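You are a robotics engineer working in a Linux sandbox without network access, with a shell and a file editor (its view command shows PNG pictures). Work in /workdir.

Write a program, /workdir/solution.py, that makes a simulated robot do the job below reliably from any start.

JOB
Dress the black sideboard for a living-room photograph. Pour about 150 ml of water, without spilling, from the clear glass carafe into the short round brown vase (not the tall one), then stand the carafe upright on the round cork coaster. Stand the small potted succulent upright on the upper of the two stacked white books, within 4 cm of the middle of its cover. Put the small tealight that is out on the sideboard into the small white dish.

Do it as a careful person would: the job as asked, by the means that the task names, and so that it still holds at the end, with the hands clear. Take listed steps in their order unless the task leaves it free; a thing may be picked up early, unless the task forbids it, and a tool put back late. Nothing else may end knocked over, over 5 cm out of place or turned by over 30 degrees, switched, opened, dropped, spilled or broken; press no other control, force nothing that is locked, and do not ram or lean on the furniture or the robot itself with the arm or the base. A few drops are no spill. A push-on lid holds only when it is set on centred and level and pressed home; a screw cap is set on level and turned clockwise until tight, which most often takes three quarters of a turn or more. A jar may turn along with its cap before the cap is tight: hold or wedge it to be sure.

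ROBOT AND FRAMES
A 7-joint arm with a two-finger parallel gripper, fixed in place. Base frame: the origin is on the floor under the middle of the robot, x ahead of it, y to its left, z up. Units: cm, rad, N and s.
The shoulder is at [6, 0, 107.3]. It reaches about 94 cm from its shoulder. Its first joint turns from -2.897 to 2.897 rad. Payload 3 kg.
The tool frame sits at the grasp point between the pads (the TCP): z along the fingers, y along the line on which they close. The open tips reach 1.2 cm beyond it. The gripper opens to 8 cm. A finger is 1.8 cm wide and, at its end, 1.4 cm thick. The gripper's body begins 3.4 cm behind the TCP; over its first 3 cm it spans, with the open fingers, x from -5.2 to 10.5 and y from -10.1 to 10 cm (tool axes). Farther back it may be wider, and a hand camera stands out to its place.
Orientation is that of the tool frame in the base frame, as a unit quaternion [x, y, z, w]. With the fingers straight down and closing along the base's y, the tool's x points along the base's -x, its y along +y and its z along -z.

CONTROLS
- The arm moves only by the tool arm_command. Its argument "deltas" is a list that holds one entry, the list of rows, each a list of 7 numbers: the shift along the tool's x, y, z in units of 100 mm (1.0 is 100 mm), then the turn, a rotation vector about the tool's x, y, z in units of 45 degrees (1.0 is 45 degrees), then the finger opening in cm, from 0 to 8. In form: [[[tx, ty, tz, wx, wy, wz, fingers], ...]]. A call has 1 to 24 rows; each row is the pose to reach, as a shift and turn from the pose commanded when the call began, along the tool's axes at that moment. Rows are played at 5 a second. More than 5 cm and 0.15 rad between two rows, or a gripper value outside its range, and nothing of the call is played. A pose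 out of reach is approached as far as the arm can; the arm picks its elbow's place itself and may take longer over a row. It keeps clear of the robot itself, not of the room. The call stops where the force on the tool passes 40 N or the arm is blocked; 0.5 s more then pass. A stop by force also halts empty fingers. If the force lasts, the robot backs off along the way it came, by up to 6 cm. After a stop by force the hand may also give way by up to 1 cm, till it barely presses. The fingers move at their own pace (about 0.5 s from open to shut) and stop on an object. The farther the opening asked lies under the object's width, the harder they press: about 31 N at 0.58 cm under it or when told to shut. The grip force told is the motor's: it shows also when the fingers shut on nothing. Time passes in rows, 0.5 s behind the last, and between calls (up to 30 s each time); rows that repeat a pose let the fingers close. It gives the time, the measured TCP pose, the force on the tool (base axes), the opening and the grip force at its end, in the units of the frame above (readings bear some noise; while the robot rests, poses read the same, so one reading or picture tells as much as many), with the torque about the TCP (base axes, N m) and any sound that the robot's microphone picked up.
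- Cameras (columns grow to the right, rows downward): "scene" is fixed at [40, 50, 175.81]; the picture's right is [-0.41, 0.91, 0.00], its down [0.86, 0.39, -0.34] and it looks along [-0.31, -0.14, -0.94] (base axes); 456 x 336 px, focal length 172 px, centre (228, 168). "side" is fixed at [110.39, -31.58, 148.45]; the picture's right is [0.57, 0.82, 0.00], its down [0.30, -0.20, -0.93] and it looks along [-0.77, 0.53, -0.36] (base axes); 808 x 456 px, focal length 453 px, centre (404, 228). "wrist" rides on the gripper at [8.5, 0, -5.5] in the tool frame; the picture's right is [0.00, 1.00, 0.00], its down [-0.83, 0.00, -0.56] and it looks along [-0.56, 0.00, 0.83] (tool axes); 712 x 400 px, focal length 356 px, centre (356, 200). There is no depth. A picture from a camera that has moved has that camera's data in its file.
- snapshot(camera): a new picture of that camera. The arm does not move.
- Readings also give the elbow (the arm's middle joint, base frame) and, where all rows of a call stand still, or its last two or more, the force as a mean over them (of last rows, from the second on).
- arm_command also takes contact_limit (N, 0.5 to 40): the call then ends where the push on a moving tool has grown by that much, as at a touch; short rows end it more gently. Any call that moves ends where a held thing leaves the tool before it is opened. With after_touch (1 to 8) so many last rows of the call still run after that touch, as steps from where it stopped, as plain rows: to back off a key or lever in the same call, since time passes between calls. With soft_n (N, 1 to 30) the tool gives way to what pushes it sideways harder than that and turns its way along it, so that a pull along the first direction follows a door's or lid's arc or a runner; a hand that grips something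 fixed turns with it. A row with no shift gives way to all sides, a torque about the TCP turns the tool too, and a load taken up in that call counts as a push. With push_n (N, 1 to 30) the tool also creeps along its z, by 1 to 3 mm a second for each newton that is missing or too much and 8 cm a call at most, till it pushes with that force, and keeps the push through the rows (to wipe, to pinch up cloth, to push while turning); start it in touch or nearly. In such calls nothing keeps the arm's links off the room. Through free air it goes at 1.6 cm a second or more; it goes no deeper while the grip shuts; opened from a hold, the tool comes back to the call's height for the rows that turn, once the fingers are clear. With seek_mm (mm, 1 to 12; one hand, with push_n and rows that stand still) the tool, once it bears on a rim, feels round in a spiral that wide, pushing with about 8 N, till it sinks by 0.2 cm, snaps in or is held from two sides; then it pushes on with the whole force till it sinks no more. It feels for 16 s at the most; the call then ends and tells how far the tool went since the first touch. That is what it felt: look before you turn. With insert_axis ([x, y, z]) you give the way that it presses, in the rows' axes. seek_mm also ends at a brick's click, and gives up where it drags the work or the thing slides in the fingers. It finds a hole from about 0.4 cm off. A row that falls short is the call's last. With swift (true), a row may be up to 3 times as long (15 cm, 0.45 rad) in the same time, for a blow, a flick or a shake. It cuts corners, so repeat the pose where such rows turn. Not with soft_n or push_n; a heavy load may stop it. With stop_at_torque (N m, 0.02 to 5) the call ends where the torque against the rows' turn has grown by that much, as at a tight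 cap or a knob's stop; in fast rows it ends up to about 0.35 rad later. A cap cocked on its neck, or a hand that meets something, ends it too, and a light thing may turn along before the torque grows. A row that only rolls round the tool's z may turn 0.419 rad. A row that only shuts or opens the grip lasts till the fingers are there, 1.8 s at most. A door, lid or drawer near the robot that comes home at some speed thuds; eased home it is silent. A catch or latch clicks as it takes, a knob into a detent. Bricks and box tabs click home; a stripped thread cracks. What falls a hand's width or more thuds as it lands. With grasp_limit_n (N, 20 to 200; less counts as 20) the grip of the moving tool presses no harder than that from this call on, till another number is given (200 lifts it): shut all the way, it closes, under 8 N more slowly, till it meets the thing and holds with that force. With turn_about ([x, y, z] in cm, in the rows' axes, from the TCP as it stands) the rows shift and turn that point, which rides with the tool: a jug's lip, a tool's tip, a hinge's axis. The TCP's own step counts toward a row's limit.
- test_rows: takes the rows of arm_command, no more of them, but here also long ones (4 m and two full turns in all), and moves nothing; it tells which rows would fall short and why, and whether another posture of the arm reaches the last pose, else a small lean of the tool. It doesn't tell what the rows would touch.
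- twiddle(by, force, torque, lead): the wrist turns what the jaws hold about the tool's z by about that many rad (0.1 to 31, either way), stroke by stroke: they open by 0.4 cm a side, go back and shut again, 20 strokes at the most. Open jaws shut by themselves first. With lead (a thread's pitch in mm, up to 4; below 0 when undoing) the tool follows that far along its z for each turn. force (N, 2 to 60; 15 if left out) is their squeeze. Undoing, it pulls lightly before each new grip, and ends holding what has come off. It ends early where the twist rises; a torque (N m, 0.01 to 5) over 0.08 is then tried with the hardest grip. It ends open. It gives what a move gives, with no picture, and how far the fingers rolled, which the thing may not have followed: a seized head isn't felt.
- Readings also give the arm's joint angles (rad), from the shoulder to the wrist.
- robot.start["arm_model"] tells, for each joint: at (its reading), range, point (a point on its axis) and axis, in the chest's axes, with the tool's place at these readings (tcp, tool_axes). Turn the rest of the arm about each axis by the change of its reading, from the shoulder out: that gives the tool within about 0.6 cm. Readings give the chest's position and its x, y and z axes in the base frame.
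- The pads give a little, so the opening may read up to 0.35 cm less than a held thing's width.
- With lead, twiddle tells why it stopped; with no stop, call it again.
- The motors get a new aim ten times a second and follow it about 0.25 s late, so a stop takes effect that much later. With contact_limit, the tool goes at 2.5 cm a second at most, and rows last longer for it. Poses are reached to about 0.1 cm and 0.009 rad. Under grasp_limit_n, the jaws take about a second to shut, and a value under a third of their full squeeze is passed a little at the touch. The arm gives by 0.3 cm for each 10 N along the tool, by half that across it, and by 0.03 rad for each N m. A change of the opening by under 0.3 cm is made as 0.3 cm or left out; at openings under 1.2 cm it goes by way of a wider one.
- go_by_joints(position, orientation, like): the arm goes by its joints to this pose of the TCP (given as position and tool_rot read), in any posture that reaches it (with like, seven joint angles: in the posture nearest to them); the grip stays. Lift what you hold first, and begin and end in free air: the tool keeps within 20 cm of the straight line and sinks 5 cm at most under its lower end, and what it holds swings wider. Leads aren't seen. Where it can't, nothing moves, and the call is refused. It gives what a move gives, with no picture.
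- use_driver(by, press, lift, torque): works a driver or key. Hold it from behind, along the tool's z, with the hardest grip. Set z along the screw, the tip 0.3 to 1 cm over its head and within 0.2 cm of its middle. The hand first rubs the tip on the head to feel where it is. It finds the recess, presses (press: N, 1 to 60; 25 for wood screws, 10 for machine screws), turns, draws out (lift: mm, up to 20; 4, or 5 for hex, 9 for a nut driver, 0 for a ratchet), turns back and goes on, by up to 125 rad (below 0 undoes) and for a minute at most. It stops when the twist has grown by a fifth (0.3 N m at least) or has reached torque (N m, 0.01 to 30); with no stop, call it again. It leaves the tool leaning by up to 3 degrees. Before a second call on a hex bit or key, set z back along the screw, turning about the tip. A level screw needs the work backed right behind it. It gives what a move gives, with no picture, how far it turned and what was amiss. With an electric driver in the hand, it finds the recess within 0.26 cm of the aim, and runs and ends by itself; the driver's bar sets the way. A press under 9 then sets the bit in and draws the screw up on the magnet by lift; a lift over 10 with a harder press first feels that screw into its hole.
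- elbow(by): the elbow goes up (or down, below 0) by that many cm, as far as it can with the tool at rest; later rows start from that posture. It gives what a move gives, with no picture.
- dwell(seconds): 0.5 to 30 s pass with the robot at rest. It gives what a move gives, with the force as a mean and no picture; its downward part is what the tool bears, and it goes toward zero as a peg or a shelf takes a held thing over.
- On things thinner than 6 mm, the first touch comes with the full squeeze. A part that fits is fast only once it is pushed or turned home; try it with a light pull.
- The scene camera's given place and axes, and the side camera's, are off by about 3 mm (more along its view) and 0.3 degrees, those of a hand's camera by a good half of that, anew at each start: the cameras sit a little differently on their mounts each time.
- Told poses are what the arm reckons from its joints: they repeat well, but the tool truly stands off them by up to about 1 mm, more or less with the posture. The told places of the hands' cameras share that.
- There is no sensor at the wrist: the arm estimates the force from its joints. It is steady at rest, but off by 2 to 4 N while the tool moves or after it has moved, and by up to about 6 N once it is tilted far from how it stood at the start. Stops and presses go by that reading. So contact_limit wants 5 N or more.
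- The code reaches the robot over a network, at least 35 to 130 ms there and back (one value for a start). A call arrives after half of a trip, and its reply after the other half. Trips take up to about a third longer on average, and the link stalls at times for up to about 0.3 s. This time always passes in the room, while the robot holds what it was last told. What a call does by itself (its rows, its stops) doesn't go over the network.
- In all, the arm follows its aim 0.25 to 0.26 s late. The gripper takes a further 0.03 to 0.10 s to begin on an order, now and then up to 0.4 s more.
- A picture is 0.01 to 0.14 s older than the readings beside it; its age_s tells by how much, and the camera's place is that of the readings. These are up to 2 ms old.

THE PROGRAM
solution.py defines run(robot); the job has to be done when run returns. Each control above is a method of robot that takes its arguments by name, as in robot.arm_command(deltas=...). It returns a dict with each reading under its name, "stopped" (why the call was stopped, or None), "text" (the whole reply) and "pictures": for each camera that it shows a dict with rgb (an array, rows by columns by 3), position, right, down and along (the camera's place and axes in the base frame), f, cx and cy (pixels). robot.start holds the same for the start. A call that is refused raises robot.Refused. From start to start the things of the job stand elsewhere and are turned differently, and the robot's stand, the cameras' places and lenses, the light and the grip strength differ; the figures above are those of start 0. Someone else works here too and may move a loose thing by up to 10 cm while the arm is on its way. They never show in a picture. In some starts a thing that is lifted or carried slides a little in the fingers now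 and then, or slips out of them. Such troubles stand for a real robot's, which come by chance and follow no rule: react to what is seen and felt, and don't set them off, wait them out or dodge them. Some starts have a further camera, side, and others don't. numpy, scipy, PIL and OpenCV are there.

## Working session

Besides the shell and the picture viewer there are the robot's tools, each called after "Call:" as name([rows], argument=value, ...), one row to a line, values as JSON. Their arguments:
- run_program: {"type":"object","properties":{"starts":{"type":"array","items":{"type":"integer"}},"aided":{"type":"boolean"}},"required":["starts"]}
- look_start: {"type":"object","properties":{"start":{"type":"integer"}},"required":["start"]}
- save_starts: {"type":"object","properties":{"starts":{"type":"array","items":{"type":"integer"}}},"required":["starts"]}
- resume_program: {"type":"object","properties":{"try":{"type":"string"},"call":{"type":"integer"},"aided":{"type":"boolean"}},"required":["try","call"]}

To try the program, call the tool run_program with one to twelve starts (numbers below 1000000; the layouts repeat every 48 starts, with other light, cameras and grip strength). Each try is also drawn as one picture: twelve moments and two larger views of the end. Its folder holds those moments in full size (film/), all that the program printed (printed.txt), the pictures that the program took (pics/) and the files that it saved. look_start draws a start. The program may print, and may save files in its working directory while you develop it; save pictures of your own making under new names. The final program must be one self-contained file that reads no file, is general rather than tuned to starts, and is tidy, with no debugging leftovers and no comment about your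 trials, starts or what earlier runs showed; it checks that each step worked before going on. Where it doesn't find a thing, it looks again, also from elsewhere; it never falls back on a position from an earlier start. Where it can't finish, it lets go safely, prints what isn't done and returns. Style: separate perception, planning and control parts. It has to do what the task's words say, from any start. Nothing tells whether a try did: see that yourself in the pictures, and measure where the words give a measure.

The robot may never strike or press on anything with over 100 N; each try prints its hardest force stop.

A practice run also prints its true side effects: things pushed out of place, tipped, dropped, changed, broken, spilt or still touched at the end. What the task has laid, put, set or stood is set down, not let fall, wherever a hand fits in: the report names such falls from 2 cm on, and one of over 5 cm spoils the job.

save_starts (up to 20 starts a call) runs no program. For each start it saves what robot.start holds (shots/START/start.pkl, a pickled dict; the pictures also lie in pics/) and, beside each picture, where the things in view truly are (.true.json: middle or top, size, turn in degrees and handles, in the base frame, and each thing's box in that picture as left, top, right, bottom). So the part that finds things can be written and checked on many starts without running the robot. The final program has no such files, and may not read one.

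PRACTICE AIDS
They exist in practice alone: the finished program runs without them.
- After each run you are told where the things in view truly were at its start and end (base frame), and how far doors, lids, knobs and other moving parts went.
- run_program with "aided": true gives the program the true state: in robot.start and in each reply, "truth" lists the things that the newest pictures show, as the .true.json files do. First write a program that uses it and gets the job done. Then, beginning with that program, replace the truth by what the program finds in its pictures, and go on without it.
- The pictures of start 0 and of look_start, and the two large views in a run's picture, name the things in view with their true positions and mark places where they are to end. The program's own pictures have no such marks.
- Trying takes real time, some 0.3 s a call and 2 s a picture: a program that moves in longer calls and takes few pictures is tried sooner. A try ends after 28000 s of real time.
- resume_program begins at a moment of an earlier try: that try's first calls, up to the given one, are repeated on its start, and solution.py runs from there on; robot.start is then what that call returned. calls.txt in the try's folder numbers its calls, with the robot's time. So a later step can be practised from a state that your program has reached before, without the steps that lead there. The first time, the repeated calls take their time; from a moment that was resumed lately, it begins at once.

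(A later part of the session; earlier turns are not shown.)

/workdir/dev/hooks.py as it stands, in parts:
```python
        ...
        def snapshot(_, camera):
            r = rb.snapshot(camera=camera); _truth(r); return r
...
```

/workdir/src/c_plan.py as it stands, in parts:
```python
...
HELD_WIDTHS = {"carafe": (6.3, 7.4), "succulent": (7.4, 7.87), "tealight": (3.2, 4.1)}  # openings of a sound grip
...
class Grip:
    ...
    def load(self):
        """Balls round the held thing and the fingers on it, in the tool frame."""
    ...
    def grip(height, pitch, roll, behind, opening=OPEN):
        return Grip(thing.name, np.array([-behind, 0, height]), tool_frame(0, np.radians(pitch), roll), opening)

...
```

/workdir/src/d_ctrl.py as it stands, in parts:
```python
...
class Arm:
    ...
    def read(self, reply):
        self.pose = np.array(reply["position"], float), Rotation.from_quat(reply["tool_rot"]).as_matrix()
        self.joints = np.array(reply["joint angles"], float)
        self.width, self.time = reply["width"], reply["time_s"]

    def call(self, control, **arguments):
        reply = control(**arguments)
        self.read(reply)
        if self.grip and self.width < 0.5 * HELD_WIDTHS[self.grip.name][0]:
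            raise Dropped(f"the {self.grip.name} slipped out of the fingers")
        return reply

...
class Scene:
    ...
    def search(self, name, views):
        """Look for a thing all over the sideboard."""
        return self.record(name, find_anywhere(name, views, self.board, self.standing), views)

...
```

```bash
cd /workdir && cat src/c_plan.py
```

```text
# ======================================================================================
# Planning
# ======================================================================================

# Balls round the gripper's body, its camera and the last link: centre in the tool frame, and radius.
HAND_BALLS = np.array(
    [(0, y, -8.0, 3.0) for y in np.linspace(-7.4, 7.4, 6)]
    + [(0, y, -5.3, 2.2) for y in np.linspace(-8.2, 8.2, 6)]
    + [(a * x, b * y, z, radius) for a in (-1, 1) for b in (-1, 1)
       for x, y, z, radius in ((1.9, 9.2, -9.5, 1.2), (1.1, 9.2, -4.6, 1.2), (1.8, 7.0, -12.3, 2.1))]
    + [(-4.2, y, z, 1.4) for y in (-1.2, 1.2) for z in (-5.6, -7.2)]
    + [(9.2, -0.9, -6.6, 1.9), (9.2, 0.9, -6.6, 1.9), (5.5, 0, -8.3, 1.5)]
    + [(0, 0, z, 4.7) for z in (-12.5, -15.5, -19, -22, -25)])
ARM_RADII = np.array([8.0, 8.0, 8.5, 8.5, 7.5, 7.5, 5.5, 5.2, 5.1, 5.2, 5.3])
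POSTS = (((6, 0), 9.0, 116.0), ((-16, 17), 4.0, 150.0))  # the robot's base and mast: axis, radius, top
HEAD, HEAD_RADIUS = np.array([-14.0, 17.0, 155.0]), 11.0
WALLS = BOARD_HALF + [10.5, 0.3]  # from the middle of the sideboard, along and across it
FAR = 12.0               # a clearance beyond which nothing matters
STRAIGHT_ELBOW = 0.5     # reading of the fourth joint at full stretch
TURN_RADIUS = 32.0       # a turn of one radian takes as long as a shift by this much

HELD_WIDTHS = {"carafe": (6.3, 7.4), "succulent": (7.4, 7.87), "tealight": (3.2, 4.1)}  # openings of a sound grip
LOOK_TILT, READY_TILT, LAST_TILT = np.radians([58, 70, 102])
SURVEY_BEARINGS = np.radians([-40, 3, 47, 90])


class Kinematics:
    """The arm's geometry, for many postures at once."""

    def __init__(self, start):
        model, chest = start["arm_model"], np.array(start["chest position"], float)
        self.reference = np.array(model["at"])
        self.axes, self.points = unit(model["axis"]), np.array(model["point"]) + chest
        self.low, self.high = np.array(model["range"]).T
        self.low[3] = STRAIGHT_ELBOW
        self.tcp = np.array(model["tcp"]) + chest
        self.frame = Rotation.from_matrix(np.array(model["tool_axes"]).T).as_matrix()
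        self.shoulder = self.points[1]

    def chain(self, joints):
        """Tool positions, tool frames, joint points and joint axes."""
        change = np.atleast_2d(joints) - self.reference
        rotation, shift = np.tile(np.eye(3), (len(change), 1, 1)), np.zeros((len(change), 3))
        points, axes = np.empty((2, len(change), 7, 3))
        for j, angle in enumerate(change.T[..., None, None]):
            points[:, j], axes[:, j] = rotation @ self.points[j] + shift, rotation @ self.axes[j]
            cross = np.cross(np.eye(3), self.axes[j])
            rotation = rotation @ (np.eye(3) + np.sin(angle) * cross + (1 - np.cos(angle)) * (cross @ cross))
            shift = points[:, j] - rotation @ self.points[j]
        return rotation @ self.tcp + shift, rotation @ self.frame, points, axes

    def solve(self, positions, frames, seeds, rounds=50):
        """Postures near the seeds that reach the poses, and whether they do."""
        joints = np.array(seeds, float)
        for left in range(rounds, -1, -1):
            tcp, frame, points, axes = self.chain(joints)
            error = np.hstack([(positions - tcp) / 30, rotvec_of(frames @ frame.transpose(0, 2, 1))])
            size = np.linalg.norm(error, axis=1)
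            if left == 0 or size.max() < 1e-3:
                return joints, size < 4e-3
            rates = np.concatenate([np.cross(axes, tcp[:, None] - points) / 30, axes], 2)
            damping = (1e-4 + 0.02 * np.minimum(size, 1) ** 2)[:, None, None] * np.eye(6)
            step = (rates @ np.linalg.solve(rates.transpose(0, 2, 1) @ rates + damping, error[..., None]))[..., 0]
            step /= np.maximum(1, 2 * np.abs(step).max(1, keepdims=True))
            joints = np.clip(joints + step, self.low + 0.03, self.high - 0.03)

    def postures(self, positions, frames, count, random):
        """Elbow-up postures for the poses, with the index of the pose that each one reaches."""
        index = np.repeat(np.arange(len(positions)), count)
        seeds = random.uniform([-0.9, -0.6, -0.9, 1.2, -2.0, 1.0, -3.0], [0.9, 1.0, 0.9, 2.6, 2.0, 2.8, 1.5],
                               (len(index), 7))
        seeds[::3, [0, 2, 4]] *= 0.2
        seeds[1::3, :3] *= 1.7
        seeds[:, 0] += bearing((positions[index] - self.shoulder).T)
        joints, reached = self.solve(positions[index], frames[index], seeds)
        return joints[reached], index[reached]

    def track(self, joints, positions, frames):
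        """The postures that the arm takes along tool paths, and the indices of the paths that it can follow."""
        postures, alive = np.empty(positions.shape[:2] + (7,)), np.arange(len(joints))
        for step in range(positions.shape[1]):
            moved, reached = self.solve(positions[alive, step], frames[alive, step], joints, rounds=3)
            good = reached & (np.abs(moved - joints).max(1) < 0.5)
            alive, joints = alive[good], moved[good]
            postures[alive, step] = joints
            if not len(alive):
                break
        return postures[alive], alive

    def margin(self, joints):
        return np.minimum(joints - self.low, self.high - joints).min(-1)

    def balls(self, joints):
        """Centres and radii of balls round the arm, from the shoulder to the wrist."""
        points, axes = self.chain(joints)[2:]
        shoulder, elbow, wrist = points[:, 1], points[:, 3], points[:, 4]
        upper, hinge, fore, side = axes[:, 2], axes[:, 3], axes[:, 4], axes[:, 5]
        arm = np.stack([shoulder + 13 * upper, shoulder + 22 * upper, elbow + 5 * hinge, elbow - 5 * hinge,
                        wrist - 29 * fore, wrist - 22 * fore, wrist - 15 * fore + 6 * side,
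                        wrist - 7 * fore + 8 * side, wrist + 8.5 * side, wrist + 4 * side, wrist], 1)
        return arm, ARM_RADII


def overlook(kinematics, direction):
    """A posture high above everything, with the wrist camera facing outward."""
    position = kinematics.shoulder * [1, 1, 0] + 30 * heading(direction) + (TOP + 50) * UP
    seed = [[direction, -0.5, 0, 1.5, 0, 2.1, 0]]
    return kinematics.solve(position, tool_frame(direction, np.pi / 2, np.pi), seed)[0][0]


def carried(balls, positions, frames):
    """Centres and radii of balls that ride on the tool."""
    return positions[..., None, :] + balls[:, :3] @ np.swapaxes(frames, -1, -2), balls[:, 3]


def finger_balls(opening):
    return np.array([(0, side * (opening / 2 + out), z, radius)
                     for side in (-1, 1) for out, z, radius in ((0.7, 0.2, 1.1), (1.2, -2.0, 1.5))])


@dataclass(frozen=True, eq=False)
class Room:
    """What the robot has to keep clear of."""
    board: Board
    things: list
    headroom: float = 0.0  # kept free above the whole sideboard, for things whose place is not known

    def without(self, *names):
        return replace(self, things=[thing for thing in self.things if thing.name not in names])

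    def clearance(self, centres, radii, top=True, wall_slack=0.0):
        """The least gap between a set of balls and the walls, the things and, if asked, the sideboard."""
        local = self.board.local(centres)
        gap = np.minimum(WALLS[1] - local[..., 1], WALLS[0] - np.abs(local[..., 0])) + wall_slack
        if top:
            gap = np.minimum(gap, box_distance(local, *BOARD_HALF, self.headroom))
        x, y, z = np.ascontiguousarray(np.moveaxis(centres, -1, 0))
        for thing in self.things:
            reach = radii + FAR + thing.shape.reach
            near = ((x - thing.foot[0]) ** 2 + (y - thing.foot[1]) ** 2 < reach ** 2) \
                & (z < thing.foot[2] + thing.shape.height + FAR + radii)
            gap[near] = np.minimum(gap[near], thing.distance(centres[near]))
        return np.minimum((gap - radii).min(-1), FAR)

    def arm_clearance(self, kinematics, joints):
        """The same for whole postures, which also have to keep the forearm and the hand off the robot itself."""
        flat = joints.reshape(-1, 7)
        centres, radii = kinematics.balls(flat)
        own = np.minimum(own_clearance(centres[:, 2:], radii[2:]),
                         own_clearance(*carried(HAND_BALLS[::3], *kinematics.chain(flat)[:2])))
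        return np.minimum(self.clearance(centres, radii), own).reshape(joints.shape[:-1])


def own_clearance(centres, radii):
    """The least gap between a set of balls and the robot's base, mast and head."""
    gap = np.linalg.norm(centres - HEAD, axis=-1) - HEAD_RADIUS
    for axis, radius, top in POSTS:
        beside = np.linalg.norm(centres[..., :2] - axis, axis=-1) - radius
        gap = np.minimum(gap, np.hypot(np.maximum(beside, 0), np.maximum(centres[..., 2] - top, 0)))
    return (gap - radii).min(-1)


def attitude(keys):
    """A key is a thing's foot, its yaw and its tilt about its own x; this gives the thing's axes."""
    yaw, tilt = keys[..., 3], keys[..., 4, None]
    left = heading(yaw + np.pi / 2)
    return np.stack([heading(yaw), left * np.cos(tilt) + UP * np.sin(tilt),
                     UP * np.cos(tilt) - left * np.sin(tilt)], -1)


def shifted(key, shift):
    return key + np.r_[shift, 0, 0]


@dataclass(frozen=True, eq=False)
class Grip:
    """How the tool holds a thing: the TCP and the tool's axes in the thing's own frame."""
    name: str
    point: np.ndarray
    frame: np.ndarray
    opening: float = OPEN

    def poses(self, keys):
        axes = attitude(keys)
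        return keys[..., :3] + axes @ self.point, axes @ self.frame

    def key_at(self, position, frame):
        axes = frame @ self.frame.T
        key = np.array([0, 0, 0, bearing(axes[:, 0]), np.arctan2(axes[2, 1], axes[2, 2])])
        return shifted(key, position - attitude(key) @ self.point)

    def backed_off(self, key, back, up=0.0):
        return shifted(key, up * UP - back * self.poses(key)[1][:, 2])

    def raised(self, key, rise):
        """Higher by `rise`; a hand that leans over the thing draws it up along the fingers at first."""
        fingers = self.poses(key)[1][:, 2]
        return self.backed_off(key, min(rise, 8) / -fingers[2], max(rise - 8, 0)) if fingers[2] < -0.5 \
            else shifted(key, rise * UP)

    def slid(self, shift, turned):
        """The grip after the thing's top has shifted and turned in the fingers."""
        top = SHAPES[self.name].height * UP
        return replace(self, point=(self.point - top - shift) @ turned + top, frame=turned.T @ self.frame)

    def in_tool(self, points):
        return (points - self.point) @ self.frame

    @cached_property
    def load(self):
        """Balls round the held thing and the fingers on it, in the tool frame."""
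        shape = SHAPES[self.name]
        size = min(0.4 * shape.radius, shape.height / 2)
        heights = np.linspace(size, shape.height - size, int(shape.height / 6) + 1)
        centres = np.vstack([ring(np.interp(z, *shape.profile.T) - size, z, 5) for z in heights])
        balls = np.column_stack([self.in_tool(centres), np.full(len(centres), 1.3 * size)])
        return np.vstack([balls, finger_balls(HELD_WIDTHS[self.name][1])])


CARAFE_GRIP = Grip("carafe", np.array([-0.3, 0, 20.0]), tool_frame(0, 0))  # level, round its waist


def grips_for(thing):
    """Ways to hold a thing: the grip, the yaws that it may be taken at, and a cost."""
    def grip(height, pitch, roll, behind, opening=OPEN):
        return Grip(thing.name, np.array([-behind, 0, height]), tool_frame(0, np.radians(pitch), roll), opening)

    if thing.name == "carafe":
        return [(CARAFE_GRIP, np.radians(np.arange(0, 360, 15)), 0)]
    if thing.name == "succulent":
        # The pot is wider than the fingers open; the base of the rosette fits across its narrow sides.
        return [(grip(8.1, *lean), thing.yaw + np.radians(np.arange(0, 360, 45)), cost) for *lean, cost in
                ((90, np.pi, 0, 0), (90, np.pi, 0.7, 5), (82, np.pi, 0.5, 10), (82, 0, 0.5, 10))]
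    return [(grip(height, *lean, opening=5.6), np.radians(np.arange(0, 360, 12)), cost) for height, *lean, cost in
            ((1.55, 90, np.pi, 0, 0), (1.65, 80, np.pi, 0.2, 2), (1.75, 71, np.pi, 0.4, 4), (1.7, 75, 0, 0.3, 4),
             (1.8, 63, np.pi, 0.55, 6), (1.8, 60, 0, 0.55, 6))]


def pour_key(vase, yaw, side, tilt, back=0.0, up=0.0):
    """The tilted carafe with its lip over the vase's mouth, or drawn back from there; side 1 pours to the right."""
    height, radius = SHAPES["carafe"].profile[-1]
    key = np.array([0, 0, 0, yaw, side * tilt])
    over_mouth = vase.shape.height + 2.7 + 5.2 * np.cos(tilt) + up
    back += 0.7 + 2.5 * max(np.cos(tilt) - 0.15, 0)  # the gripper's lower end passes close by the vase's neck
    lip = vase.foot + over_mouth * UP + 1.5 * side * heading(yaw + np.pi / 2) - back * heading(yaw)
    return shifted(key, lip - attitude(key) @ [0, -side * radius, height])


def pour_stations(vase, yaw, side):
    """The carafe upright short of the vase, tilted so that the camera sees past it, and ready to pour."""
    return [pour_key(vase, yaw, side, 0.0, back=17, up=11), pour_key(vase, yaw, side, LOOK_TILT, back=17, up=5),
            pour_key(vase, yaw, side, READY_TILT, up=2)]


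def tilt_step(degrees, per_degree, poured, left):
    """Degrees to tilt on by: fine steps where the flow may set in and where it has to end, larger ones elsewhere."""
    bold = max(np.interp(degrees, [76, 81], [1.6, 0.6]), poured / per_degree)
    return np.clip(min(bold, left / per_degree + 0.4), 0.6, 1.6)


def spread(corners, counts):
    """Keys along straight pieces between the corners, without the first corner."""
    return np.vstack([a + (b - a) * np.arange(1, n + 1)[:, None] / n for a, b, n in zip(corners, corners[1:], counts)])


def legs(positions, frames, speed):
    """A tool path as rows, five a second, cut into calls that each speed up and slow down smoothly."""
    turns = Rotation.from_matrix(frames)
    lengths = np.maximum(np.linalg.norm(np.diff(positions, axis=0), axis=1),
                         TURN_RADIUS * (turns[:-1].inv() * turns[1:]).magnitude())
    run = np.r_[0, np.cumsum(5 * lengths / speed + 1e-6)]
    calls = int(np.ceil(run[-1] / 21))
    rows = np.arange(1, np.ceil(run[-1] / calls) + min(3, int(run[-1])) + 1)
    pace = np.minimum(np.minimum(rows, rows[::-1]), 4)
    shares = (np.arange(calls)[:, None] + np.cumsum(pace) / pace.sum()) / calls
    return [(np.column_stack([np.interp(at, run, axis) for axis in positions.T]), Slerp(run, turns)(at).as_matrix())
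            for at in np.minimum(shares, 1) * run[-1]]


@dataclass(frozen=True, eq=False)
class Route:
    """A way through the stages of handling one thing, as far as it has been planned."""
    grip: Grip
    first: np.ndarray   # posture at the beginning
    joints: np.ndarray  # posture at the end
    key: np.ndarray     # the thing at the end
    cost: float = 0.0
    stages: dict = field(default_factory=dict)  # what was chosen for "take", "pour" and "put"


def grouped(routes):
    """Routes by the key that they end at."""
    groups = {}
    for route in routes:
        groups.setdefault(tuple(route.key.round(3)), []).append(route)
    return [(group[0].key, group) for group in groups.values()]


def tightness(gaps):
    return np.maximum(1 - gaps / 4, 0) ** 2 + np.maximum(1 - gaps / 1.5, 0) ** 2


class Planner:
    """Searches stage by stage for tool paths that the arm can follow without touching anything."""

    def __init__(self, kinematics, room, random):
        self.kinematics, self.room, self.random = kinematics, room, random

    def hand_gap(self, grip, keys, loaded=True, support=None):
        """The clearance of the hand, its fingers and what they hold."""
        poses, room = grip.poses(keys), self.room.without(grip.name)
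        gaps = room.clearance(*carried(HAND_BALLS, *poses))
        slack = 1.5 if support else 0.0  # a support may lie so near the wall that its thing only just fits
        for balls, when in ((grip.load, loaded), (finger_balls(grip.opening), np.logical_not(loaded))):
            if np.any(when):
                tips = room.without(support).clearance(*carried(balls, *poses), top=False, wall_slack=slack)
                gaps = np.minimum(gaps, np.where(when, tips, FAR))
        return gaps

    def extend(self, options, keep, support=None, empty_steps=0):
        """The best of some options, each a route with its next choice, that choice's keys and its cost."""
        if not options:
            return []
        routes, choices, keys, costs = zip(*options)
        grip, keys = routes[0].grip, np.array(keys)
        postures, alive = self.kinematics.track(np.array([route.joints for route in routes]), *grip.poses(keys))
        strain = np.maximum(1 - self.kinematics.margin(postures) / 0.35, 0) ** 2
        effort = np.array([routes[i].cost + costs[i] for i in alive]) + 3 * strain.max(1) + 3 * strain.mean(1) \
            + 0.2 * np.abs(np.diff(postures, axis=1)).max(2).sum(1)
        best, order, loaded = {}, np.argsort(effort), np.arange(keys.shape[1])[::-1] >= empty_steps
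        for batch in (order[n:n + 40] for n in range(0, len(order), 40)):
            if sum(route.cost < effort[batch[0]] + 2 for route in best.values()) >= keep:
                break
            gaps = np.minimum(self.room.without(grip.name).arm_clearance(self.kinematics, postures[batch]),
                              self.hand_gap(grip, keys[alive[batch]], loaded, support))
            totals = effort[batch] + 4 * tightness(gaps).max(1) + 10 * tightness(gaps).mean(1)
            for n, gap, cost in zip(batch, gaps, totals):
                i, kind = alive[n], tuple(np.rint(postures[n, -1] / 0.5))
                free = gap.min() > 0.3 or (loaded[0] and gap.min() > -0.5 and gap[3:].min() > 0.3)
                if free and (kind not in best or cost < best[kind].cost):
                    best[kind] = replace(routes[i], joints=postures[n, -1], key=keys[i, -1], cost=cost,
                                         stages={**routes[i].stages, **choices[i]})
        return sorted(best.values(), key=lambda route: route.cost)[:keep]

    def handle(self, thing, joints, rest):
        """The best whole route for a thing, or None; `rest` takes routes on from the grasp to their end."""
        found = []
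        for grip, yaws, cost in grips_for(thing):
            if not any(route.cost < cost + 3 for route in found):
                found += rest(self.take(thing, grip, yaws, joints, cost))
        return min(found, key=lambda route: route.cost, default=None)

    def take(self, thing, grip, yaws, joints, cost):
        """Routes that come in on a thing; the stage is its keys at the stand-off, close by and at the grasp."""
        stand_offs = ((18, 3), (10, 14)) if thing.name == "carafe" else ((17, 0), (6, 6))
        grasps = np.array([np.r_[thing.foot, yaw, 0] for yaw in yaws])
        ways = [(grip.backed_off(key, *far), grip.backed_off(key, 6), key)
                for key in grasps[self.hand_gap(grip, grasps, loaded=False) > 0.3] for far in stand_offs]
        if not ways:
            return []
        options = []
        starts = grip.poses(np.array(ways)[:, 0])
        for posture, i in zip(*self.kinematics.postures(*starts, 1500 // len(ways), self.random)):
            extra = cost + 2 * (i % 2) + 0.15 * np.abs(posture - joints).max()
            options.append((Route(grip, posture, posture, ways[i][0]), {"take": ways[i]},
                            spread(ways[i][:1] + ways[i], (1, 4, 3)), extra))
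        return self.extend(options, keep=50 if thing.name == "carafe" else 16, empty_steps=8)

    def swing(self, grip, start, end, height, inward):
        """Keys that rise to a height above the top, swing round the shoulder, bent inward, and sink to the end."""
        ends = np.array([grip.raised(key, max(TOP + height - key[2], 0)) for key in (start, end)])
        out, share = (ends[:, :2] - self.kinematics.shoulder[:2]) @ [1, 1j], np.arange(1, 19) / 18
        arc = out[0] * (out[1] / out[0]) ** share
        arc *= 1 - inward * (1 - (2 * share - 1) ** 4) / np.abs(arc)
        across = spread(ends, (len(share),))
        across[:, :2] = np.column_stack([arc.real, arc.imag]) + self.kinematics.shoulder[:2]
        return np.vstack([spread((start, ends[0]), (3,)), across, spread((ends[1], end), (3,))])

    def swings(self, grip, start, end, support=None, keep=3):
        """The lowest swings on which the hand is free, if possible above the sideboard, with their costs."""
        spare = 2 if grip.name == "carafe" else 0  # it may slide down as far as its rim
        ways = np.array([self.swing(grip, start, end, height + spare, inward)
                         for height in (3, 6, 10, 14, 22, 29) for inward in (0, 9, 18, -7)])
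        gaps = self.hand_gap(grip, ways[:, 2:-2], support=support)
        beyond = ~self.room.board.holds(ways[..., :3], 2.0)
        length = np.linalg.norm(np.diff(ways[..., :3], axis=1), axis=2).sum(1)
        costs = 0.1 * (ways[..., 2].mean(1) - TOP) + 2 * beyond.mean(1) + 0.02 * length
        totals = (costs + 4 * tightness(gaps).max(1) + 10 * tightness(gaps).mean(1)).round(6)
        return [(ways[i], costs[i]) for i in np.unique(totals, return_index=True)[1] if gaps[i, 1:].min() > 0.3][:keep]

    def yaw_from_radial(self, key):
        return wrap(key[3] - bearing(key[:3] - self.kinematics.shoulder))

    def turned(self, start, foot, change):
        """The yaw at `foot` that lies `change` off what a plain swing from the start would give."""
        before, after = (bearing(point - self.kinematics.shoulder) for point in (start[:3], foot))
        return start[3] + wrap(after - before) + change

    def pour(self, routes, vase):
        """Routes that go on through pouring; the stage is the way there, and the yaw and side to pour at."""
        if not routes:
            return []
        grip, pours = routes[0].grip, []
        for yaw in np.radians(np.arange(0, 360, 12)):
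            for side in (-1, 1):
                stations = pour_stations(vase, yaw, side)
                keys = spread(stations + [pour_key(vase, yaw, side, LAST_TILT)] + stations[::-1], (5, 5, 3, 3, 5, 5))
                if self.hand_gap(grip, keys).min() > 1 \
                        and len(self.kinematics.postures(*grip.poses(keys[12:13]), 12, self.random)[0]):
                    pours.append((side, keys))
        options = []
        for start, group in grouped(routes):
            for side, keys in pours:
                change = self.yaw_from_radial(keys[-1]) - self.yaw_from_radial(start)
                keys = keys.copy()
                keys[:, 3] = yaw = self.turned(start, keys[-1, :3], change)
                for way, cost in self.swings(grip, start, keys[-1], keep=2):
                    options += [(route, {"pour": (way, yaw, side)}, np.vstack([way, keys]), cost) for route in group]
        return self.extend(options, keep=30)

    def put(self, routes, spot, support, leeway=0.0):
        """Routes that go on to set the thing down and leave it; the stage is the way, the last key and the support."""
        options = []
        for start, group in grouped(routes):
            grip, ends = group[0].grip, []
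            for change in np.radians(np.arange(-180, 181, 15)):
                shifts = np.vstack([np.zeros(3), ring(leeway, 0, 8)])
                keys = np.array([np.r_[spot + shift, self.turned(start, spot, change), 0] for shift in shifts])
                gaps = self.hand_gap(grip, keys, loaded=False, support=support)
                costs = 8 * tightness(gaps) + 2.5 * shifts.any(1)
                if gaps[costs.argmin()] > 0.3:
                    ends.append((costs.min() + 0.5 * abs(change), keys[costs.argmin()], 2.5 * (costs.argmin() > 0)))
            for _, end, aside in sorted(ends, key=lambda entry: entry[0])[:9]:
                over = grip.raised(end, 4)
                down_and_away = spread((over, end, grip.backed_off(end, 8)), (1, 3))
                for way, cost in self.swings(grip, start, over, support):
                    keys = np.vstack([way, down_and_away])
                    options += [(route, {"put": (way, end, support)}, keys, cost + aside) for route in group]
        return self.extend(options, keep=1, support=support, empty_steps=4)

    def put_anywhere(self, route):
        """Routes that go on to set the thing on a free spot close by."""
        spots = self.room.board.place(grid(*(BOARD_HALF - 8), 4.0))
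        spots = spots[self.room.clearance(spots[:, None] + UP, SHAPES[route.grip.name].radius, top=False) > 3]
        for spot in spots[np.argsort(np.linalg.norm(spots - route.key[:3], axis=1))][:40:4]:
            routes = self.put([route], spot, None)
            if routes:
                return routes
        return []

    def viewpoints(self, target, joints, name):
        """New postures from which the wrist camera would see the named thing at a point; the nearest first."""
        radial = bearing(target - self.kinematics.shoulder)
        distance = max(34, 2 * SHAPES[name].height, 26 + self.room.headroom)
        positions, frames = [], []
        for steep in np.radians([85, 65, 48]):
            for yaw in radial + np.radians([0, -40, 40, -80, 80]):
                eye = target - distance * tool_frame(yaw, steep)[:, 2]
                sight = np.linspace(target, eye, 12)[3:]
                if all(thing.distance(sight).min() > 2 for thing in self.room.without(name).things):
                    for frame in (tool_frame(yaw, steep + CAMERA_TILT, np.pi), tool_frame(yaw, steep - CAMERA_TILT)):
                        positions.append(eye - frame @ CAMERA_AT)
                        frames.append(frame)
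        postures = self.reachable(np.array(positions), np.array(frames), joints) if positions else []
        return [posture for posture in postures if np.linalg.norm(posture - joints) > 0.3]

    def reachable(self, positions, frames, joints):
        """A roomy posture for each of the poses that has one, the nearest first."""
        postures, index = self.kinematics.postures(positions, frames, 18, self.random)
        if not len(postures):
            return []
        good = (self.free_gap(postures) > 4) & (self.kinematics.margin(postures) > 0.12)
        chosen = {}
        for n in np.argsort(np.linalg.norm(postures - joints, axis=1) + 0.5 * np.abs(postures[:, 2])):
            if good[n]:
                chosen.setdefault(index[n], postures[n])
        return list(chosen.values())

    def free_gap(self, joints):
        """The clearance of postures with open, empty fingers."""
        hand = carried(np.vstack([HAND_BALLS, finger_balls(OPEN)]), *self.kinematics.chain(joints.reshape(-1, 7))[:2])
        return np.minimum(self.room.arm_clearance(self.kinematics, joints),
                          self.room.clearance(*hand).reshape(joints.shape[:-1]))

    def travel(self, start, goal):
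        """Postures through which the empty hand gets to the goal by its joints; none if no way is found."""
        ends, count = np.array([start, goal]), 150
        tcp, frame = self.kinematics.chain(ends)[:2]
        vias = []
        for n in (0, 1):
            rise, back, inward = self.random.uniform(0, [[28], [12], [0.3]], (3, count))[..., None]
            to_shoulder = (self.kinematics.shoulder - tcp[n]) * [1, 1, 0]
            lifted = tcp[n] + rise * UP - back * frame[n, :, 2] + inward * to_shoulder
            postures = self.kinematics.solve(lifted, frame[n], np.tile(ends[n], (count, 1)), rounds=8)[0]
            postures[count // 2:] += self.random.normal(0, 0.3, (count - count // 2, 7))
            vias.append(np.vstack([ends[n], np.clip(postures, self.kinematics.low + 0.1, self.kinematics.high - 0.1)]))
        vias[0][1::5], vias[1][2::5] = start, goal
        ways = [(start, first, second, goal) for first, second in zip(*vias)]
        paths = np.array([spread(way, (8, 26, 8)) for way in ways])
        gaps, (start_gap, goal_gap) = self.free_gap(paths), self.free_gap(ends)
        to_start, to_goal = (np.linalg.norm(paths - end, axis=2) for end in ends)
        needed = np.minimum(3, np.minimum(start_gap - 0.5 + 4 * to_start, goal_gap - 0.5 + 4 * to_goal))
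        steps = np.linalg.norm(np.diff(paths, axis=1, prepend=paths[:, :1]), axis=2)
        cost = np.where((gaps > needed).all(1), (steps * (1 + 8 * (1 - gaps / FAR) ** 2)).sum(1), np.inf)
        cost[0] -= 0.4
        if not np.isfinite(cost.min()):
            return []
        way = ways[cost.argmin()]
        return list(spread(way, [int(np.ceil(np.abs(b - a).max() / 1.1)) for a, b in zip(way, way[1:])]))

    def detour(self, start, goal):
        """The same by way of a posture high above everything."""
        for direction in sorted(SURVEY_BEARINGS, key=lambda angle: abs(2 * angle - start[0] - goal[0])):
            high = overlook(self.kinematics, direction)
            down = self.travel(high, goal)
            up = down and self.travel(start, high)
            if up:
                return up + down
        return []
```

```bash
cd /workdir && for f in $(grep -l "left the tool" runs/*/printed.txt | grep -v 031); do echo "== $f"; grep -B1 -A3 "left the tool" $f | cut -c1-210 | sed 's/  */ /g' | head -12; done | head -120
```

```text
== runs/004_start25/printed.txt
 [42.5, -25.6, 103.4] 154.0 0 [98.2, 108.7]
lifted t 49.7 p [ 38.93 -25.59 106.13] F [0.1, 0.5, 1.0] M [0.08, 0.16, 0.0] w 3.36 1.5 q [-0.2 -0.42 -0.43 2.49 -0.2 1.04 -0.5 ] stopped in row 2: the held thing left the tool; the commande
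 [43.6, -25.6, 103.4] 157.0 0 [98.2, 108.7]
lifted t 60.3 p [ 39.01 -25.59 106.15] F [0.1, 0.6, 1.4] M [0.05, 0.03, -0.04] w 0.0 31.8 q [-0.2 -0.42 -0.43 2.49 -0.2 1.04 -0.5 ] 
 [43.9, -25.6, 103.4] 157.0 0 [98.2, 108.7]
--
 [43.9, -25.6, 103.4] 158.0 0 [98.2, 108.7]
lifted t 73.8 p [ 40.87 -25.62 106.08] F [1.3, 1.0, -0.2] M [-0.04, 0.15, -0.13] w 5.16 0.1 q [-0.15 -0.53 -0.54 2.66 -0.09 0.68 -0.61] stopped in row 3: the held thing left the tool; the commande
 [44.7, -25.7, 103.5] 155.0 0 [98.2, 108.7]
lifted t 84.4 p [ 40.85 -25.61 106.07] F [-0.6, 0.3, -0.5] M [0.04, 0.06, -0.11] w 0.0 31.9 q [-0.15 -0.54 -0.54 2.66 -0.09 0.67 -0.61] 
 [45.8, -26.4, 103.5] 169.0 0 [98.2, 108.8]
--
== runs/014_start60/printed.txt
 pic 67 scene
 t 235.7 [ 53.29 -10.25 104.26] F [-0.2, 2.3, -1.1] w 1.22 0.1 q [-1.01 -0.22 0.78 2.33 0.18 0.98 -0.24] stopped in row 17: the held thing left the tool; the commanded pose is
236s ! carry: the tealight slipped out of the fingers
Setback: the tealight slipped out of the fingers.
 t 237.3 [ 53.3 -10.26 104.26] F [0.32, 2.81, -1.05] w 4.21 0.1 q [-1.01 -0.22 0.78 2.33 0.18 0.98 -0.24] 
== runs/015_start62/printed.txt
 pic 47 scene
 t 163.6 [ 57.75 -5.85 104.26] F [-0.2, -0.9, 1.0] w 1.32 0.0 q [-0.58 -0.13 0.49 2.33 -0.04 0.78 0.55] stopped in row 12: the held thing left the tool; the commanded pose is
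164s ! carry: the tealight slipped out of the fingers
Setback: the tealight slipped out of the fingers.
 t 165.2 [ 57.75 -5.84 104.26] F [-0.39, -0.03, 1.28] w 4.16 0.0 q [-0.58 -0.13 0.49 2.33 -0.04 0.78 0.55] 
== runs/016_start61/printed.txt
180s > carry
 t 182.3 [ 43.6 -21.19 110.11] F [-0.4, 0.4, -0.7] w 2.35 0.0 q [-0.23 -0.39 -0.26 2.39 -0.11 1.13 -1.47] stopped in row 10: the held thing left the tool; the commanded pose is
 t 183.4 [ 43.61 -21.19 110.11] F [-0.14, 0.04, -0.28] w 0.0 18.2 q [-0.23 -0.39 -0.26 2.39 -0.11 1.13 -1.47] 
183s ! carry: the tealight slipped out of the fingers
Setback: the tealight slipped out of the fingers.
--
206s > carry
 t 207.8 [ 43.71 -21.25 105.64] F [0.0, 0.4, -0.3] w 2.83 0.1 q [-0.85 -0.35 0.32 2.46 0.12 1.01 -1.24] stopped in row 7: the held thing left the tool; the commanded pose is 
 t 208.9 [ 43.7 -21.22 105.66] F [0.4, 0.61, -0.04] w 0.12 0.1 q [-0.85 -0.35 0.32 2.46 0.12 1.01 -1.24] 
209s ! carry: the tealight slipped out of the fingers
Setback: the tealight slipped out of the fingers.
== runs/017_start99/printed.txt
 pic 112 scene
 t 306.1 [ 58.82 25.81 104.25] F [-1.3, 0.1, -1.8] w 1.71 0.1 q [ 0.59 0.02 -0.13 2.23 -0.13 0.57 0.32] stopped in row 13: the held thing left the tool; the commanded pose is
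 t 307.2 [ 58.83 25.81 104.25] F [-0.52, -0.06, -0.49] w 0.06 0.0 q [ 0.59 0.02 -0.13 2.23 -0.13 0.57 0.31] 
307s ! carry: the tealight slipped out of the fingers
Setback: the tealight slipped out of the fingers.
== runs/018_start121/printed.txt
 pic 98 scene
 t 281.2 [ 41.22 -18.5 103.82] F [0.2, -0.7, 0.5] w 2.64 0.1 q [ 0.41 -0.62 -0.84 2.56 -0.52 1.09 0.39] stopped in row 14: the held thing left the tool; the commanded pose is
 t 282.2 [ 41.22 -18.48 103.8 ] F [0.58, -1.47, 0.78] w 0.48 0.1 q [ 0.41 -0.62 -0.84 2.56 -0.52 1.09 0.39] 
282s ! carry: the tealight slipped out of the fingers
Setback: the tealight slipped out of the fingers.
== runs/019_start125/printed.txt
205s > carry
 t 206.0 [ 54.22 9.07 109.08] F [0.4, 0.2, -3.1] w 6.14 0.5 q [ 1.74 -0.94 -1.22 2.16 -0.87 1.47 -2.34] stopped in row 5: the held thing left the tool; the commanded pose is 
 t 207.1 [ 54.27 9.05 109.51] F [-0.6, -0.04, 1.8] w 3.6 15.2 q [ 1.74 -0.94 -1.22 2.15 -0.86 1.47 -2.34] 
207s ! carry: the succulent slipped out of the fingers
Setback: the succulent slipped out of the fingers.
--
 pic 92 scene
 t 285.5 [ 58.11 1.8 103.52] F [0.9, 0.4, 0.5] w 1.3 0.3 q [ 1.51 -1.03 -1.36 2.33 -1.06 1.01 0.06] stopped in row 10: the held thing left the tool; the commanded pose is
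286s ! carry: the tealight slipped out of the fingers
Setback: the tealight slipped out of the fingers.
 t 287.5 [ 58.13 1.81 103.48] F [1.8, 2.16, -0.47] w 4.2 0.0 q [ 1.51 -1.03 -1.37 2.33 -1.06 1.01 0.05] 
== runs/022_start144/printed.txt
269s > carry
 t 270.7 [ 46.58 22.64 109.85] F [-2.6, -2.0, 15.2] w 2.8 33.9 q [ 1.23 -0.36 -0.66 2.3 -0.24 1.12 -2.3 ] stopped in row 5: the held thing left the tool; the commanded pose is 
271s FORCE [-2.6, -2.0, 15.2] carry
271s ! carry: the succulent slipped out of the fingers
Setback: the succulent slipped out of the fingers.
== runs/022_start145/printed.txt
308s > carry
 t 309.7 [ 49.9 34.99 116.32] F [0.9, 0.2, -0.9] w 2.55 0.1 q [-1.15 -0.87 1.32 1.77 0.84 1.63 1.02] stopped in row 3: the held thing left the tool; the commanded pose is 
310s ! carry: the succulent slipped out of the fingers
Setback: the succulent slipped out of the fingers.
 t 311.7 [ 49.89 35.01 116.31] F [1.18, -0.07, -1.03] w 8.0 0.1 q [-1.15 -0.87 1.32 1.77 0.84 1.63 1.03] 
--
 pic 135 scene
 t 379.4 [ 44.38 -22.36 103.46] F [1.2, 0.4, -2.3] w 0.82 0.1 q [-1.37 -0.39 0.81 2.45 0.34 0.99 0.36] stopped in row 9: the held thing left the tool; the commanded pose is 
379s ! carry: the tealight slipped out of the fingers
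Setback: the tealight slipped out of the fingers.
 t 380.9 [ 44.36 -22.4 103.49] F [1.71, 0.25, -1.53] w 4.21 0.0 q [-1.37 -0.39 0.81 2.45 0.34 0.99 0.36] 
== runs/022_start147/printed.txt
368s > carry
 t 369.9 [ 20.03 64.73 116.38] F [0.4, 1.2, -0.3] w 0.0 23.6 q [ 1.32 0.34 0.04 1.37 -0.01 1.44 -1.68] stopped in row 3: the held thing left the tool; the commanded pose is 
370s ! carry: the succulent slipped out of the fingers
Setback: the succulent slipped out of the fingers.
 t 371.6 [ 20.02 64.73 116.41] F [-0.33, 0.23, -1.54] w 7.97 0.1 q [ 1.32 0.34 0.04 1.37 -0.01 1.44 -1.68] 
== runs/023_start144/printed.txt
126s > carry
 t 127.9 [ 17.91 53.36 116.28] F [0.3, -0.2, -0.1] w 0.0 26.4 q [ 0.93 -0.05 0.41 1.89 0.02 1.3 0.46] stopped in row 3: the held thing left the tool; the commanded pose is 
128s ! carry: the succulent slipped out of the fingers
Setback: the succulent slipped out of the fingers.
 t 129.7 [ 17.92 53.36 116.28] F [0.1, -0.53, 0.15] w 8.01 0.1 q [ 0.93 -0.05 0.41 1.89 0.02 1.3 0.46] 
--
154s > carry
 t 155.3 [ 17.94 53.31 116.28] F [0.3, 0.2, 0.2] w 0.0 26.4 q [ 0.89 -0.06 0.45 1.89 0.03 1.3 0.49] stopped in row 3: the held thing left the tool; the commanded pose is 
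155s ! carry: the succulent slipped out of the fingers
Setback: the succulent slipped out of the fingers.
 t 157.1 [ 17.94 53.33 116.29] F [0.38, 0.32, 0.28] w 8.01 0.1 q [ 0.89 -0.06 0.45 1.89 0.03 1.3 0.49] 
== runs/023_start147/printed.txt
172s > carry
 t 173.3 [ 19.82 64.64 116.24] F [-1.0, 1.0, -1.5] w 0.0 23.3 q [ 1.31 0.33 0.07 1.4 -0.03 1.42 -2.81] stopped in row 3: the held thing left the tool; the commanded pose is 
173s ! carry: the succulent slipped out of the fingers
Setback: the succulent slipped out of the fingers.
 t 175.1 [ 19.84 64.64 116.27] F [-0.4, 1.22, -1.49] w 7.97 0.0 q [ 1.31 0.33 0.07 1.4 -0.03 1.41 -2.81] 
--
388s > carry
 t 389.2 [ 19.77 64.58 116.27] F [-1.6, 0.4, -1.2] w 0.0 23.0 q [ 1.31 0.33 0.06 1.39 -0.02 1.42 -1.21] stopped in row 3: the held thing left the tool; the commanded pose is 
389s ! carry: the succulent slipped out of the fingers
Setback: the succulent slipped out of the fingers.
 t 391.0 [ 19.77 64.59 116.31] F [-0.68, 0.53, -0.55] w 8.0 0.2 q [ 1.31 0.33 0.06 1.39 -0.02 1.42 -1.21] 
== runs/023_start148/printed.txt
262s > carry
 t 264.0 [ 26.44 50.67 116.26] F [1.1, -1.6, -2.1] w 2.23 0.1 q [ 0.43 -0.07 0.74 1.9 0.05 1.29 1.08] stopped in row 3: the held thing left the tool; the commanded pose is 
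264s ! carry: the succulent slipped out of the fingers
Setback: the succulent slipped out of the fingers.
 t 265.8 [ 26.45 50.67 116.26] F [1.06, -1.6, -2.18] w 7.97 0.0 q [ 0.43 -0.07 0.74 1.9 0.05 1.29 1.08] 
== runs/024_start144/printed.txt
CYCLE 35 13
 t 236.4 [ 46.46 22.55 110.31] F [-1.1, -0.6, -0.6] w 1.85 0.0 q [ 0.78 -0.29 -0.25 2.29 -0.08 1.13 0.72] stopped in row 3: the held thing left the tool; the commanded pose is 
CYCLESLIP 35 13
236s slip 35 13
```

```bash
cd /workdir && grep -h "left the tool" runs/*/printed.txt | grep -o " w [0-9.]* [0-9.]*" | sort -k2 -n | tr '\n' ';'; echo; for s in 144 147 148; do grep -B4 -A5 "! take: the arm was stopped" runs/024_start$s/printed.txt | sed 's/  */ /g' | cut -c1-190; echo; done; grep -h "carafe slipped" runs/*/printed.txt | head
```

```text
 w 0.0 23.0; w 0.0 23.3; w 0.0 23.6; w 0.0 24.0; w 0.0 25.1; w 0.0 26.4; w 0.0 26.4; w 0.82 0.1; w 1.22 0.1; w 1.3 0.3; w 1.32 0.0; w 1.64 0.1; w 1.71 0.1; w 1.85 0.0; w 2.23 0.1; w 2.35 0.0; w 2.55 0.1; w 2.64 0.1; w 2.7 0.2; w 2.8 33.9; w 2.83 0.1; w 3.22 0.1; w 3.25 30.3; w 3.36 1.5; w 3.7 34.3; w 3.78 25.2; w 4.16 0.6; w 4.9 0.0; w 5.16 0.1; w 5.26 28.6; w 5.88 0.1; w 6.06 0.1; w 6.14 0.5; w 6.15 0.0; w 6.35 0.1; w 6.61 0.0; w 6.61 0.1;
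 t 336.4 [ 46.61 22.46 109.42] F [-2.6, -1.6, 12.9] w 3.7 34.3 q [ 0.71 -0.28 -0.2 2.31 -0.05 1.1 0.67] stopped in row 8: the held thing left the tool; the commanded pose is 
336s FORCE [-2.6, -1.6, 12.9] take
 t 337.5 [ 46.61 22.46 109.42] F [-3.17, -2.11, 13.21] w 3.7 33.9 q [ 0.71 -0.28 -0.2 2.31 -0.05 1.1 0.67] 
338s FORCE [-2.9, -1.9, 13.0] take
338s ! take: the arm was stopped on its way
Setback: the arm was stopped on its way.
338s > put
338s > carry
 t 339.1 [ 43.49 22.06 110.56] F [0.6, -0.6, -1.0] w 0.0 26.6 q [ 0.71 -0.39 -0.16 2.4 -0.07 1.1 0.7 ] stopped in row 5: the force on the tool passed its limit at 42 N (the 
339s ! carry: the succulent slipped out of the fingers
--
 t 617.5 [ 46.68 22.59 108.67] F [-1.0, -2.0, 15.8] w 5.26 28.6 q [ 0.69 -0.27 -0.18 2.33 -0.05 1.07 1.29] stopped in row 5: the held thing left the tool; the commanded pose is 
618s FORCE [-1.0, -2.0, 15.8] take
 t 618.5 [ 46.67 22.58 108.84] F [0.54, -1.27, 13.93] w 4.87 33.3 q [ 0.69 -0.27 -0.18 2.33 -0.04 1.07 1.29] 
618s FORCE [0.6, -1.3, 13.8] take
618s ! take: the arm was stopped on its way
Setback: the arm was stopped on its way.
618s > put
618s > carry
 t 620.5 [ 38.75 20.78 110.08] F [0.9, -0.4, 1.4] w 0.0 24.0 q [ 0.68 -0.54 -0.1 2.53 -0.06 1.12 1.32] stopped in row 6: the held thing left the tool; the commanded pose is 
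620s ! carry: the succulent slipped out of the fingers
--
 pic 97 scene
 pic 98 wrist
 pic 99 scene
Not done: only 0 ml of water are poured.
 20s go refused; 20s go refused; 28s go off; 236s slip 35 13; 236s ! take: the succulent slipped out of the fingers; 336s FORCE [-2.6, -1.6, 12.9] take; 338s FORCE [-2.9, -1.9, 13.0] take; 3

 t 491.9 [ 51.45 23.19 106.3 ] F [-0.92, 2.84, 0.69] w 7.71 17.6 q [ 0.32 -0.1 0.15 2.21 0.02 1.03 -1.9 ] 
CYCLE 20 2.2
 t 493.7 [ 51.49 23.27 108.48] F [-1.0, 1.6, -0.3] w 6.61 0.0 q [ 0.32 -0.12 0.15 2.17 0.02 1.09 -1.89] stopped in row 8: the held thing left the tool; the commanded pose is 
 t 494.8 [ 51.49 23.24 108.92] F [-1.2, 0.22, 4.79] w 4.87 11.5 q [ 0.32 -0.13 0.15 2.17 0.02 1.1 -1.9 ] 
495s ! take: the arm was stopped on its way
Setback: the arm was stopped on its way.
495s > put
495s > carry
 t 496.0 [ 51.45 23.25 110.5 ] F [-0.9, 0.4, -1.3] w 3.22 0.1 q [ 0.32 -0.13 0.15 2.13 0.02 1.14 -1.9 ] stopped in row 3: the held thing left the tool; the commanded pose is 
496s ! carry: the succulent slipped out of the fingers
--
 pic 131 scene
 pic 132 wrist
 pic 133 scene
Not done: only 0 ml of water are poured.
 24s go refused; 24s go refused; 24s go refused; 24s go refused; 24s go refused; 60s TRUE succulent [41.9, 27.2, 103.4]->[49.6, 24.7, 103.4]; 60s ! take: the succulent is not where it was; 1

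 t 290.4 [ 51.1 18.2 106.32] F [1.5, -3.62, 0.97] w 7.72 19.6 q [-1.23 0.9 1.88 2.22 -0.87 1.39 -0.36] 
CYCLE 20 2.2
 t 292.3 [ 51.03 18.15 108.54] F [1.1, -2.0, -2.7] w 6.35 0.1 q [-1.24 0.9 1.92 2.19 -0.84 1.43 -0.38] stopped in row 8: the held thing left the tool; the commanded pose is 
 t 293.4 [ 51.01 18.18 108.87] F [0.64, -1.74, 3.33] w 4.8 11.9 q [-1.24 0.9 1.93 2.19 -0.84 1.43 -0.38] 
293s ! take: the arm was stopped on its way
Setback: the arm was stopped on its way.
293s > put
293s > carry
 t 295.4 [ 53.76 25.06 109.78] F [-0.4, -2.3, -2.0] w 1.64 0.1 q [-0.97 0.8 1.78 2. -0.79 1.42 -0.39] stopped in row 5: the held thing left the tool; the commanded pose is 
295s ! carry: the succulent slipped out of the fingers
--
 pic 92 scene
 pic 93 wrist
 pic 94 scene
Not done: only 0 ml of water are poured.
 293s ! take: the arm was stopped on its way; 295s ! carry: the succulent slipped out of the fingers; 304s TRUE succulent [51.2, 18.2, 103.4]->[52.7, 21.7, 103.4]; 304s ! look_at: the succul
```

```bash
cd /workdir && python3 - <<'E'
import re,glob,collections
H=collections.Counter(); odd=[]
for f in sorted(glob.glob('runs/*/printed.txt')):
    if int(f[5:8])<12: continue
    L=open(f).read().splitlines()
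    for i,l in enumerate(L):
        m=re.search(r'^ t [\d.]+ .* w ([\d.]+) ([\d.]+) q',l)
        if m and float(m[2])>8:
            w=float(m[1]); H[round(w,1)]+=1
            if 1.6<w<3.4 or 4.1<w<6.4: odd.append((f,i,re.sub(' +',' ',l)[:70],'LEFT' if any('left the tool' in x for x in L[max(i-3,0):i+1]) else ''))
print(sorted(H.items()))
for o in odd[:50]: print(*o)
E
grep -n "snapshot" src/*.py; ls *.py | tr '\n' ' '; cat build.sh
```

```text
[]
src/d_ctrl.py:156:        picture = arm.robot.snapshot(camera=camera)["pictures"][camera]
e1.py ed.py fl.py fl2.py g2.py g3.py g4.py g5.py g6.py g7.py g8.py gfit.py inhand.py level.py lv.py lv2.py lv2b.py mont.py on.py on2.py rl.py sa.py sb.py sc.py sg.py solution.py summ.py t1.py t10.py t11.py t12.py t13.py t14.py t15.py t16.py t17.py t18.py t19.py t2.py t20.py t21.py t22.py t23.py t24.py t25.py t26.py t27.py t28.py t29.py t3.py t30.py t31.py t32.py t33.py t34.py t35.py t36.py t4.py t5.py t6.py t7.py t8.py t9.py tl.py tp.py tplan.py tw.py tw2.py util.py #!/bin/bash
# build.sh final | dry | wet [trust]
cd /workdir
cat src/*.py > solution.py
if [ "$1" != final ]; then
  cat dev/hooks.py >> solution.py
  echo "_DRY, _TRUST = $([ "$1" = dry ] && echo True || echo False), $([ "$2" = trust ] && echo True || echo False)" >> solution.py
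fi
python3 -c "import solution" && wc -l solution.py
```

```bash
cd /workdir && python3 - <<'E'
import re,glob,collections
H=collections.Counter(); odd=[]
for f in sorted(glob.glob('runs/*/printed.txt')):
    if int(f[5:8])<12: continue
    L=[re.sub(' +',' ',l) for l in open(f).read().splitlines()]
    for i,l in enumerate(L):
        m=re.search(r'^ ?t [\d.]+ .* w ([\d.]+) ([\d.]+) q',l)
        if m and float(m[2])>8:
            w=float(m[1]); H[round(w,1)]+=1
            if 1.0<w<3.4 or 4.1<w<6.4: odd.append((f[5:17],i,l[:70],'LEFT' if any('left the tool' in x for x in L[max(i-3,0):i+1]) else ''))
print(sorted(H.items()))
for o in odd[:50]: print(*o)
E
grep -n "snapshot\|width" dev/hooks.py | head -20
```

```text
[(0.0, 9), (2.8, 1), (3.2, 1), (3.5, 1), (3.6, 1), (3.7, 433), (3.8, 1), (4.8, 1), (4.9, 2), (5.3, 1), (5.4, 1), (5.8, 2), (6.7, 1), (6.9, 224), (7.0, 1547), (7.1, 2377), (7.2, 495), (7.3, 87), (7.4, 7), (7.7, 1165), (7.8, 46), (7.9, 11), (8.0, 21)]
022_start144 402  t 270.7 [ 46.58 22.64 109.85] F [-2.6, -2.0, 15.2] w 2.8 33.9 q [ 1.2 LEFT
022_start144 439  t 300.5 [ 46.81 22.53 108.38] F [-2.07, -2.59, 10.16] w 5.85 31.0 q [ 
023_start147 154  t 124.2 [ 19.92 64.36 114.62] F [-0.11, -0.59, 10.49] w 5.39 29.5 q [ 
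023_start148 340  t 293.9 [ 26.17 50.09 114.36] F [-0.08, -1.42, 13.01] w 5.8 32.0 q [  
024_start144 561  t 617.5 [ 46.68 22.59 108.67] F [-1.0, -2.0, 15.8] w 5.26 28.6 q [ 0. LEFT
024_start144 563  t 618.5 [ 46.67 22.58 108.84] F [0.54, -1.27, 13.93] w 4.87 33.3 q [  LEFT
024_start147 292  t 283.1 [ 51.17 23.23 109.66] F [-4.9, -2.2, 17.8] w 3.25 30.3 q [ 0. LEFT
024_start147 496  t 494.8 [ 51.49 23.24 108.92] F [-1.2, 0.22, 4.79] w 4.87 11.5 q [ 0. LEFT
024_start148 237  t 293.4 [ 51.01 18.18 108.87] F [0.64, -1.74, 3.33] w 4.8 11.9 q [-1. LEFT
5:np.set_printoptions(precision=2, suppress=True, linewidth=200)
30:    print('   t', r['time_s'], self.pose[0], 'F', r.get('mean force', r['force']), 'w', r['width'], r['grip_force'], 'q', self.joints, (r.get('stopped') or '')[:70])
37:        def snapshot(_, camera):
38:            r = rb.snapshot(camera=camera); _truth(r); return r
43:    _LOG.append(dict(cam=camera, t=a.time, pose=a.pose, q=a.joints, w=a.width, phase=_PH[-1], grip=a.grip and (a.grip.name, a.grip.point, a.grip.frame), truth=dict(_T),
73:        if n == 'take': _say(f'took w{self.arm.width}')
```

```bash
cd /workdir && cp -r src src_bak7 && python3 - <<'E'
p='src/d_ctrl.py'; s=open(p).read()
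a='''    def call(self, control, **arguments):
        reply = control(**arguments)
        self.read(reply)
        if self.grip and self.width < 0.5 * HELD_WIDTHS[self.grip.name][0]:
'''
b='''    def call(self, control, **arguments):
        """Use a control, and check that the fingers still have their load."""
        reply = control(**arguments)
        self.read(reply)
        if self.grip and self.width < HELD_WIDTHS[self.grip.name][0] - 0.3:
'''
assert s.count(a)==1; s=s.replace(a,b)
a='''picture = arm.robot.snapshot(camera=camera)["pictures"][camera]'''
b='''picture = arm.call(arm.robot.snapshot, camera=camera)["pictures"][camera]'''
assert s.count(a)==1; s=s.replace(a,b)
open(p,'w').write(s)
E
cat > solution.py <<'E'
def run(robot):
    keys = ("time_s", "position", "tool_rot", "joint angles", "width")
    r = robot.arm_command(deltas=[[[0, 0, -0.1 * k, 0, 0, 0, 8] for k in range(1, 4)]])
    print([r.get(k) for k in keys])
    for camera in ("wrist", "scene"):
        r = robot.snapshot(camera=camera)
        print([r.get(k) for k in keys])
E
```

```text
(no output)
```

Call:
resume_program(try="030_start215", call=2)

```text
start 215: the program ran to its end; ended at 4 s after 3 calls; force stops 0; side effects: none; picture: runs/033_start215/film.png
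truly, at the start (base frame, cm): carafe middle [31.6, 32.2, 110.8], turned 31.0 degrees; round vase middle [5.2, 80.8, 106.7], turned -31.0 degrees; coaster middle [48.4, 53.5, 98.5], turned 135.0 degrees; succulent middle [52.8, 13.6, 103.4], turned -17.0 degrees; travel guide middle [21.5, 63.9, 102.7], turned -41.0 degrees; tealight middle [44.1, 36.4, 99.0], turned -174.0 degrees; trinket dish middle [58.4, 43.3, 99.4], turned 15.0 degrees
truly, at the end (base frame, cm): carafe middle [31.6, 32.2, 110.8], turned 31.0 degrees; round vase middle [5.2, 80.8, 106.7], turned -31.0 degrees; coaster middle [48.4, 53.5, 98.5], turned 135.0 degrees; succulent middle [52.8, 13.6, 103.4], turned -17.0 degrees; travel guide middle [21.5, 63.9, 102.7], turned -41.0 degrees; tealight middle [44.1, 36.4, 99.0], turned -174.0 degrees; trinket dish middle [58.4, 43.3, 99.4], turned 15.0 degrees
[3.5, [6.0, 29.93, 151.24], [-0.706, 0.708, -0.001, 0.001], [1.562, -0.304, 0.005, 1.133, 0.0, 2.313, 0.0], 8.01]
[None, None, None, None, None]
[None, None, None, None, None]
```

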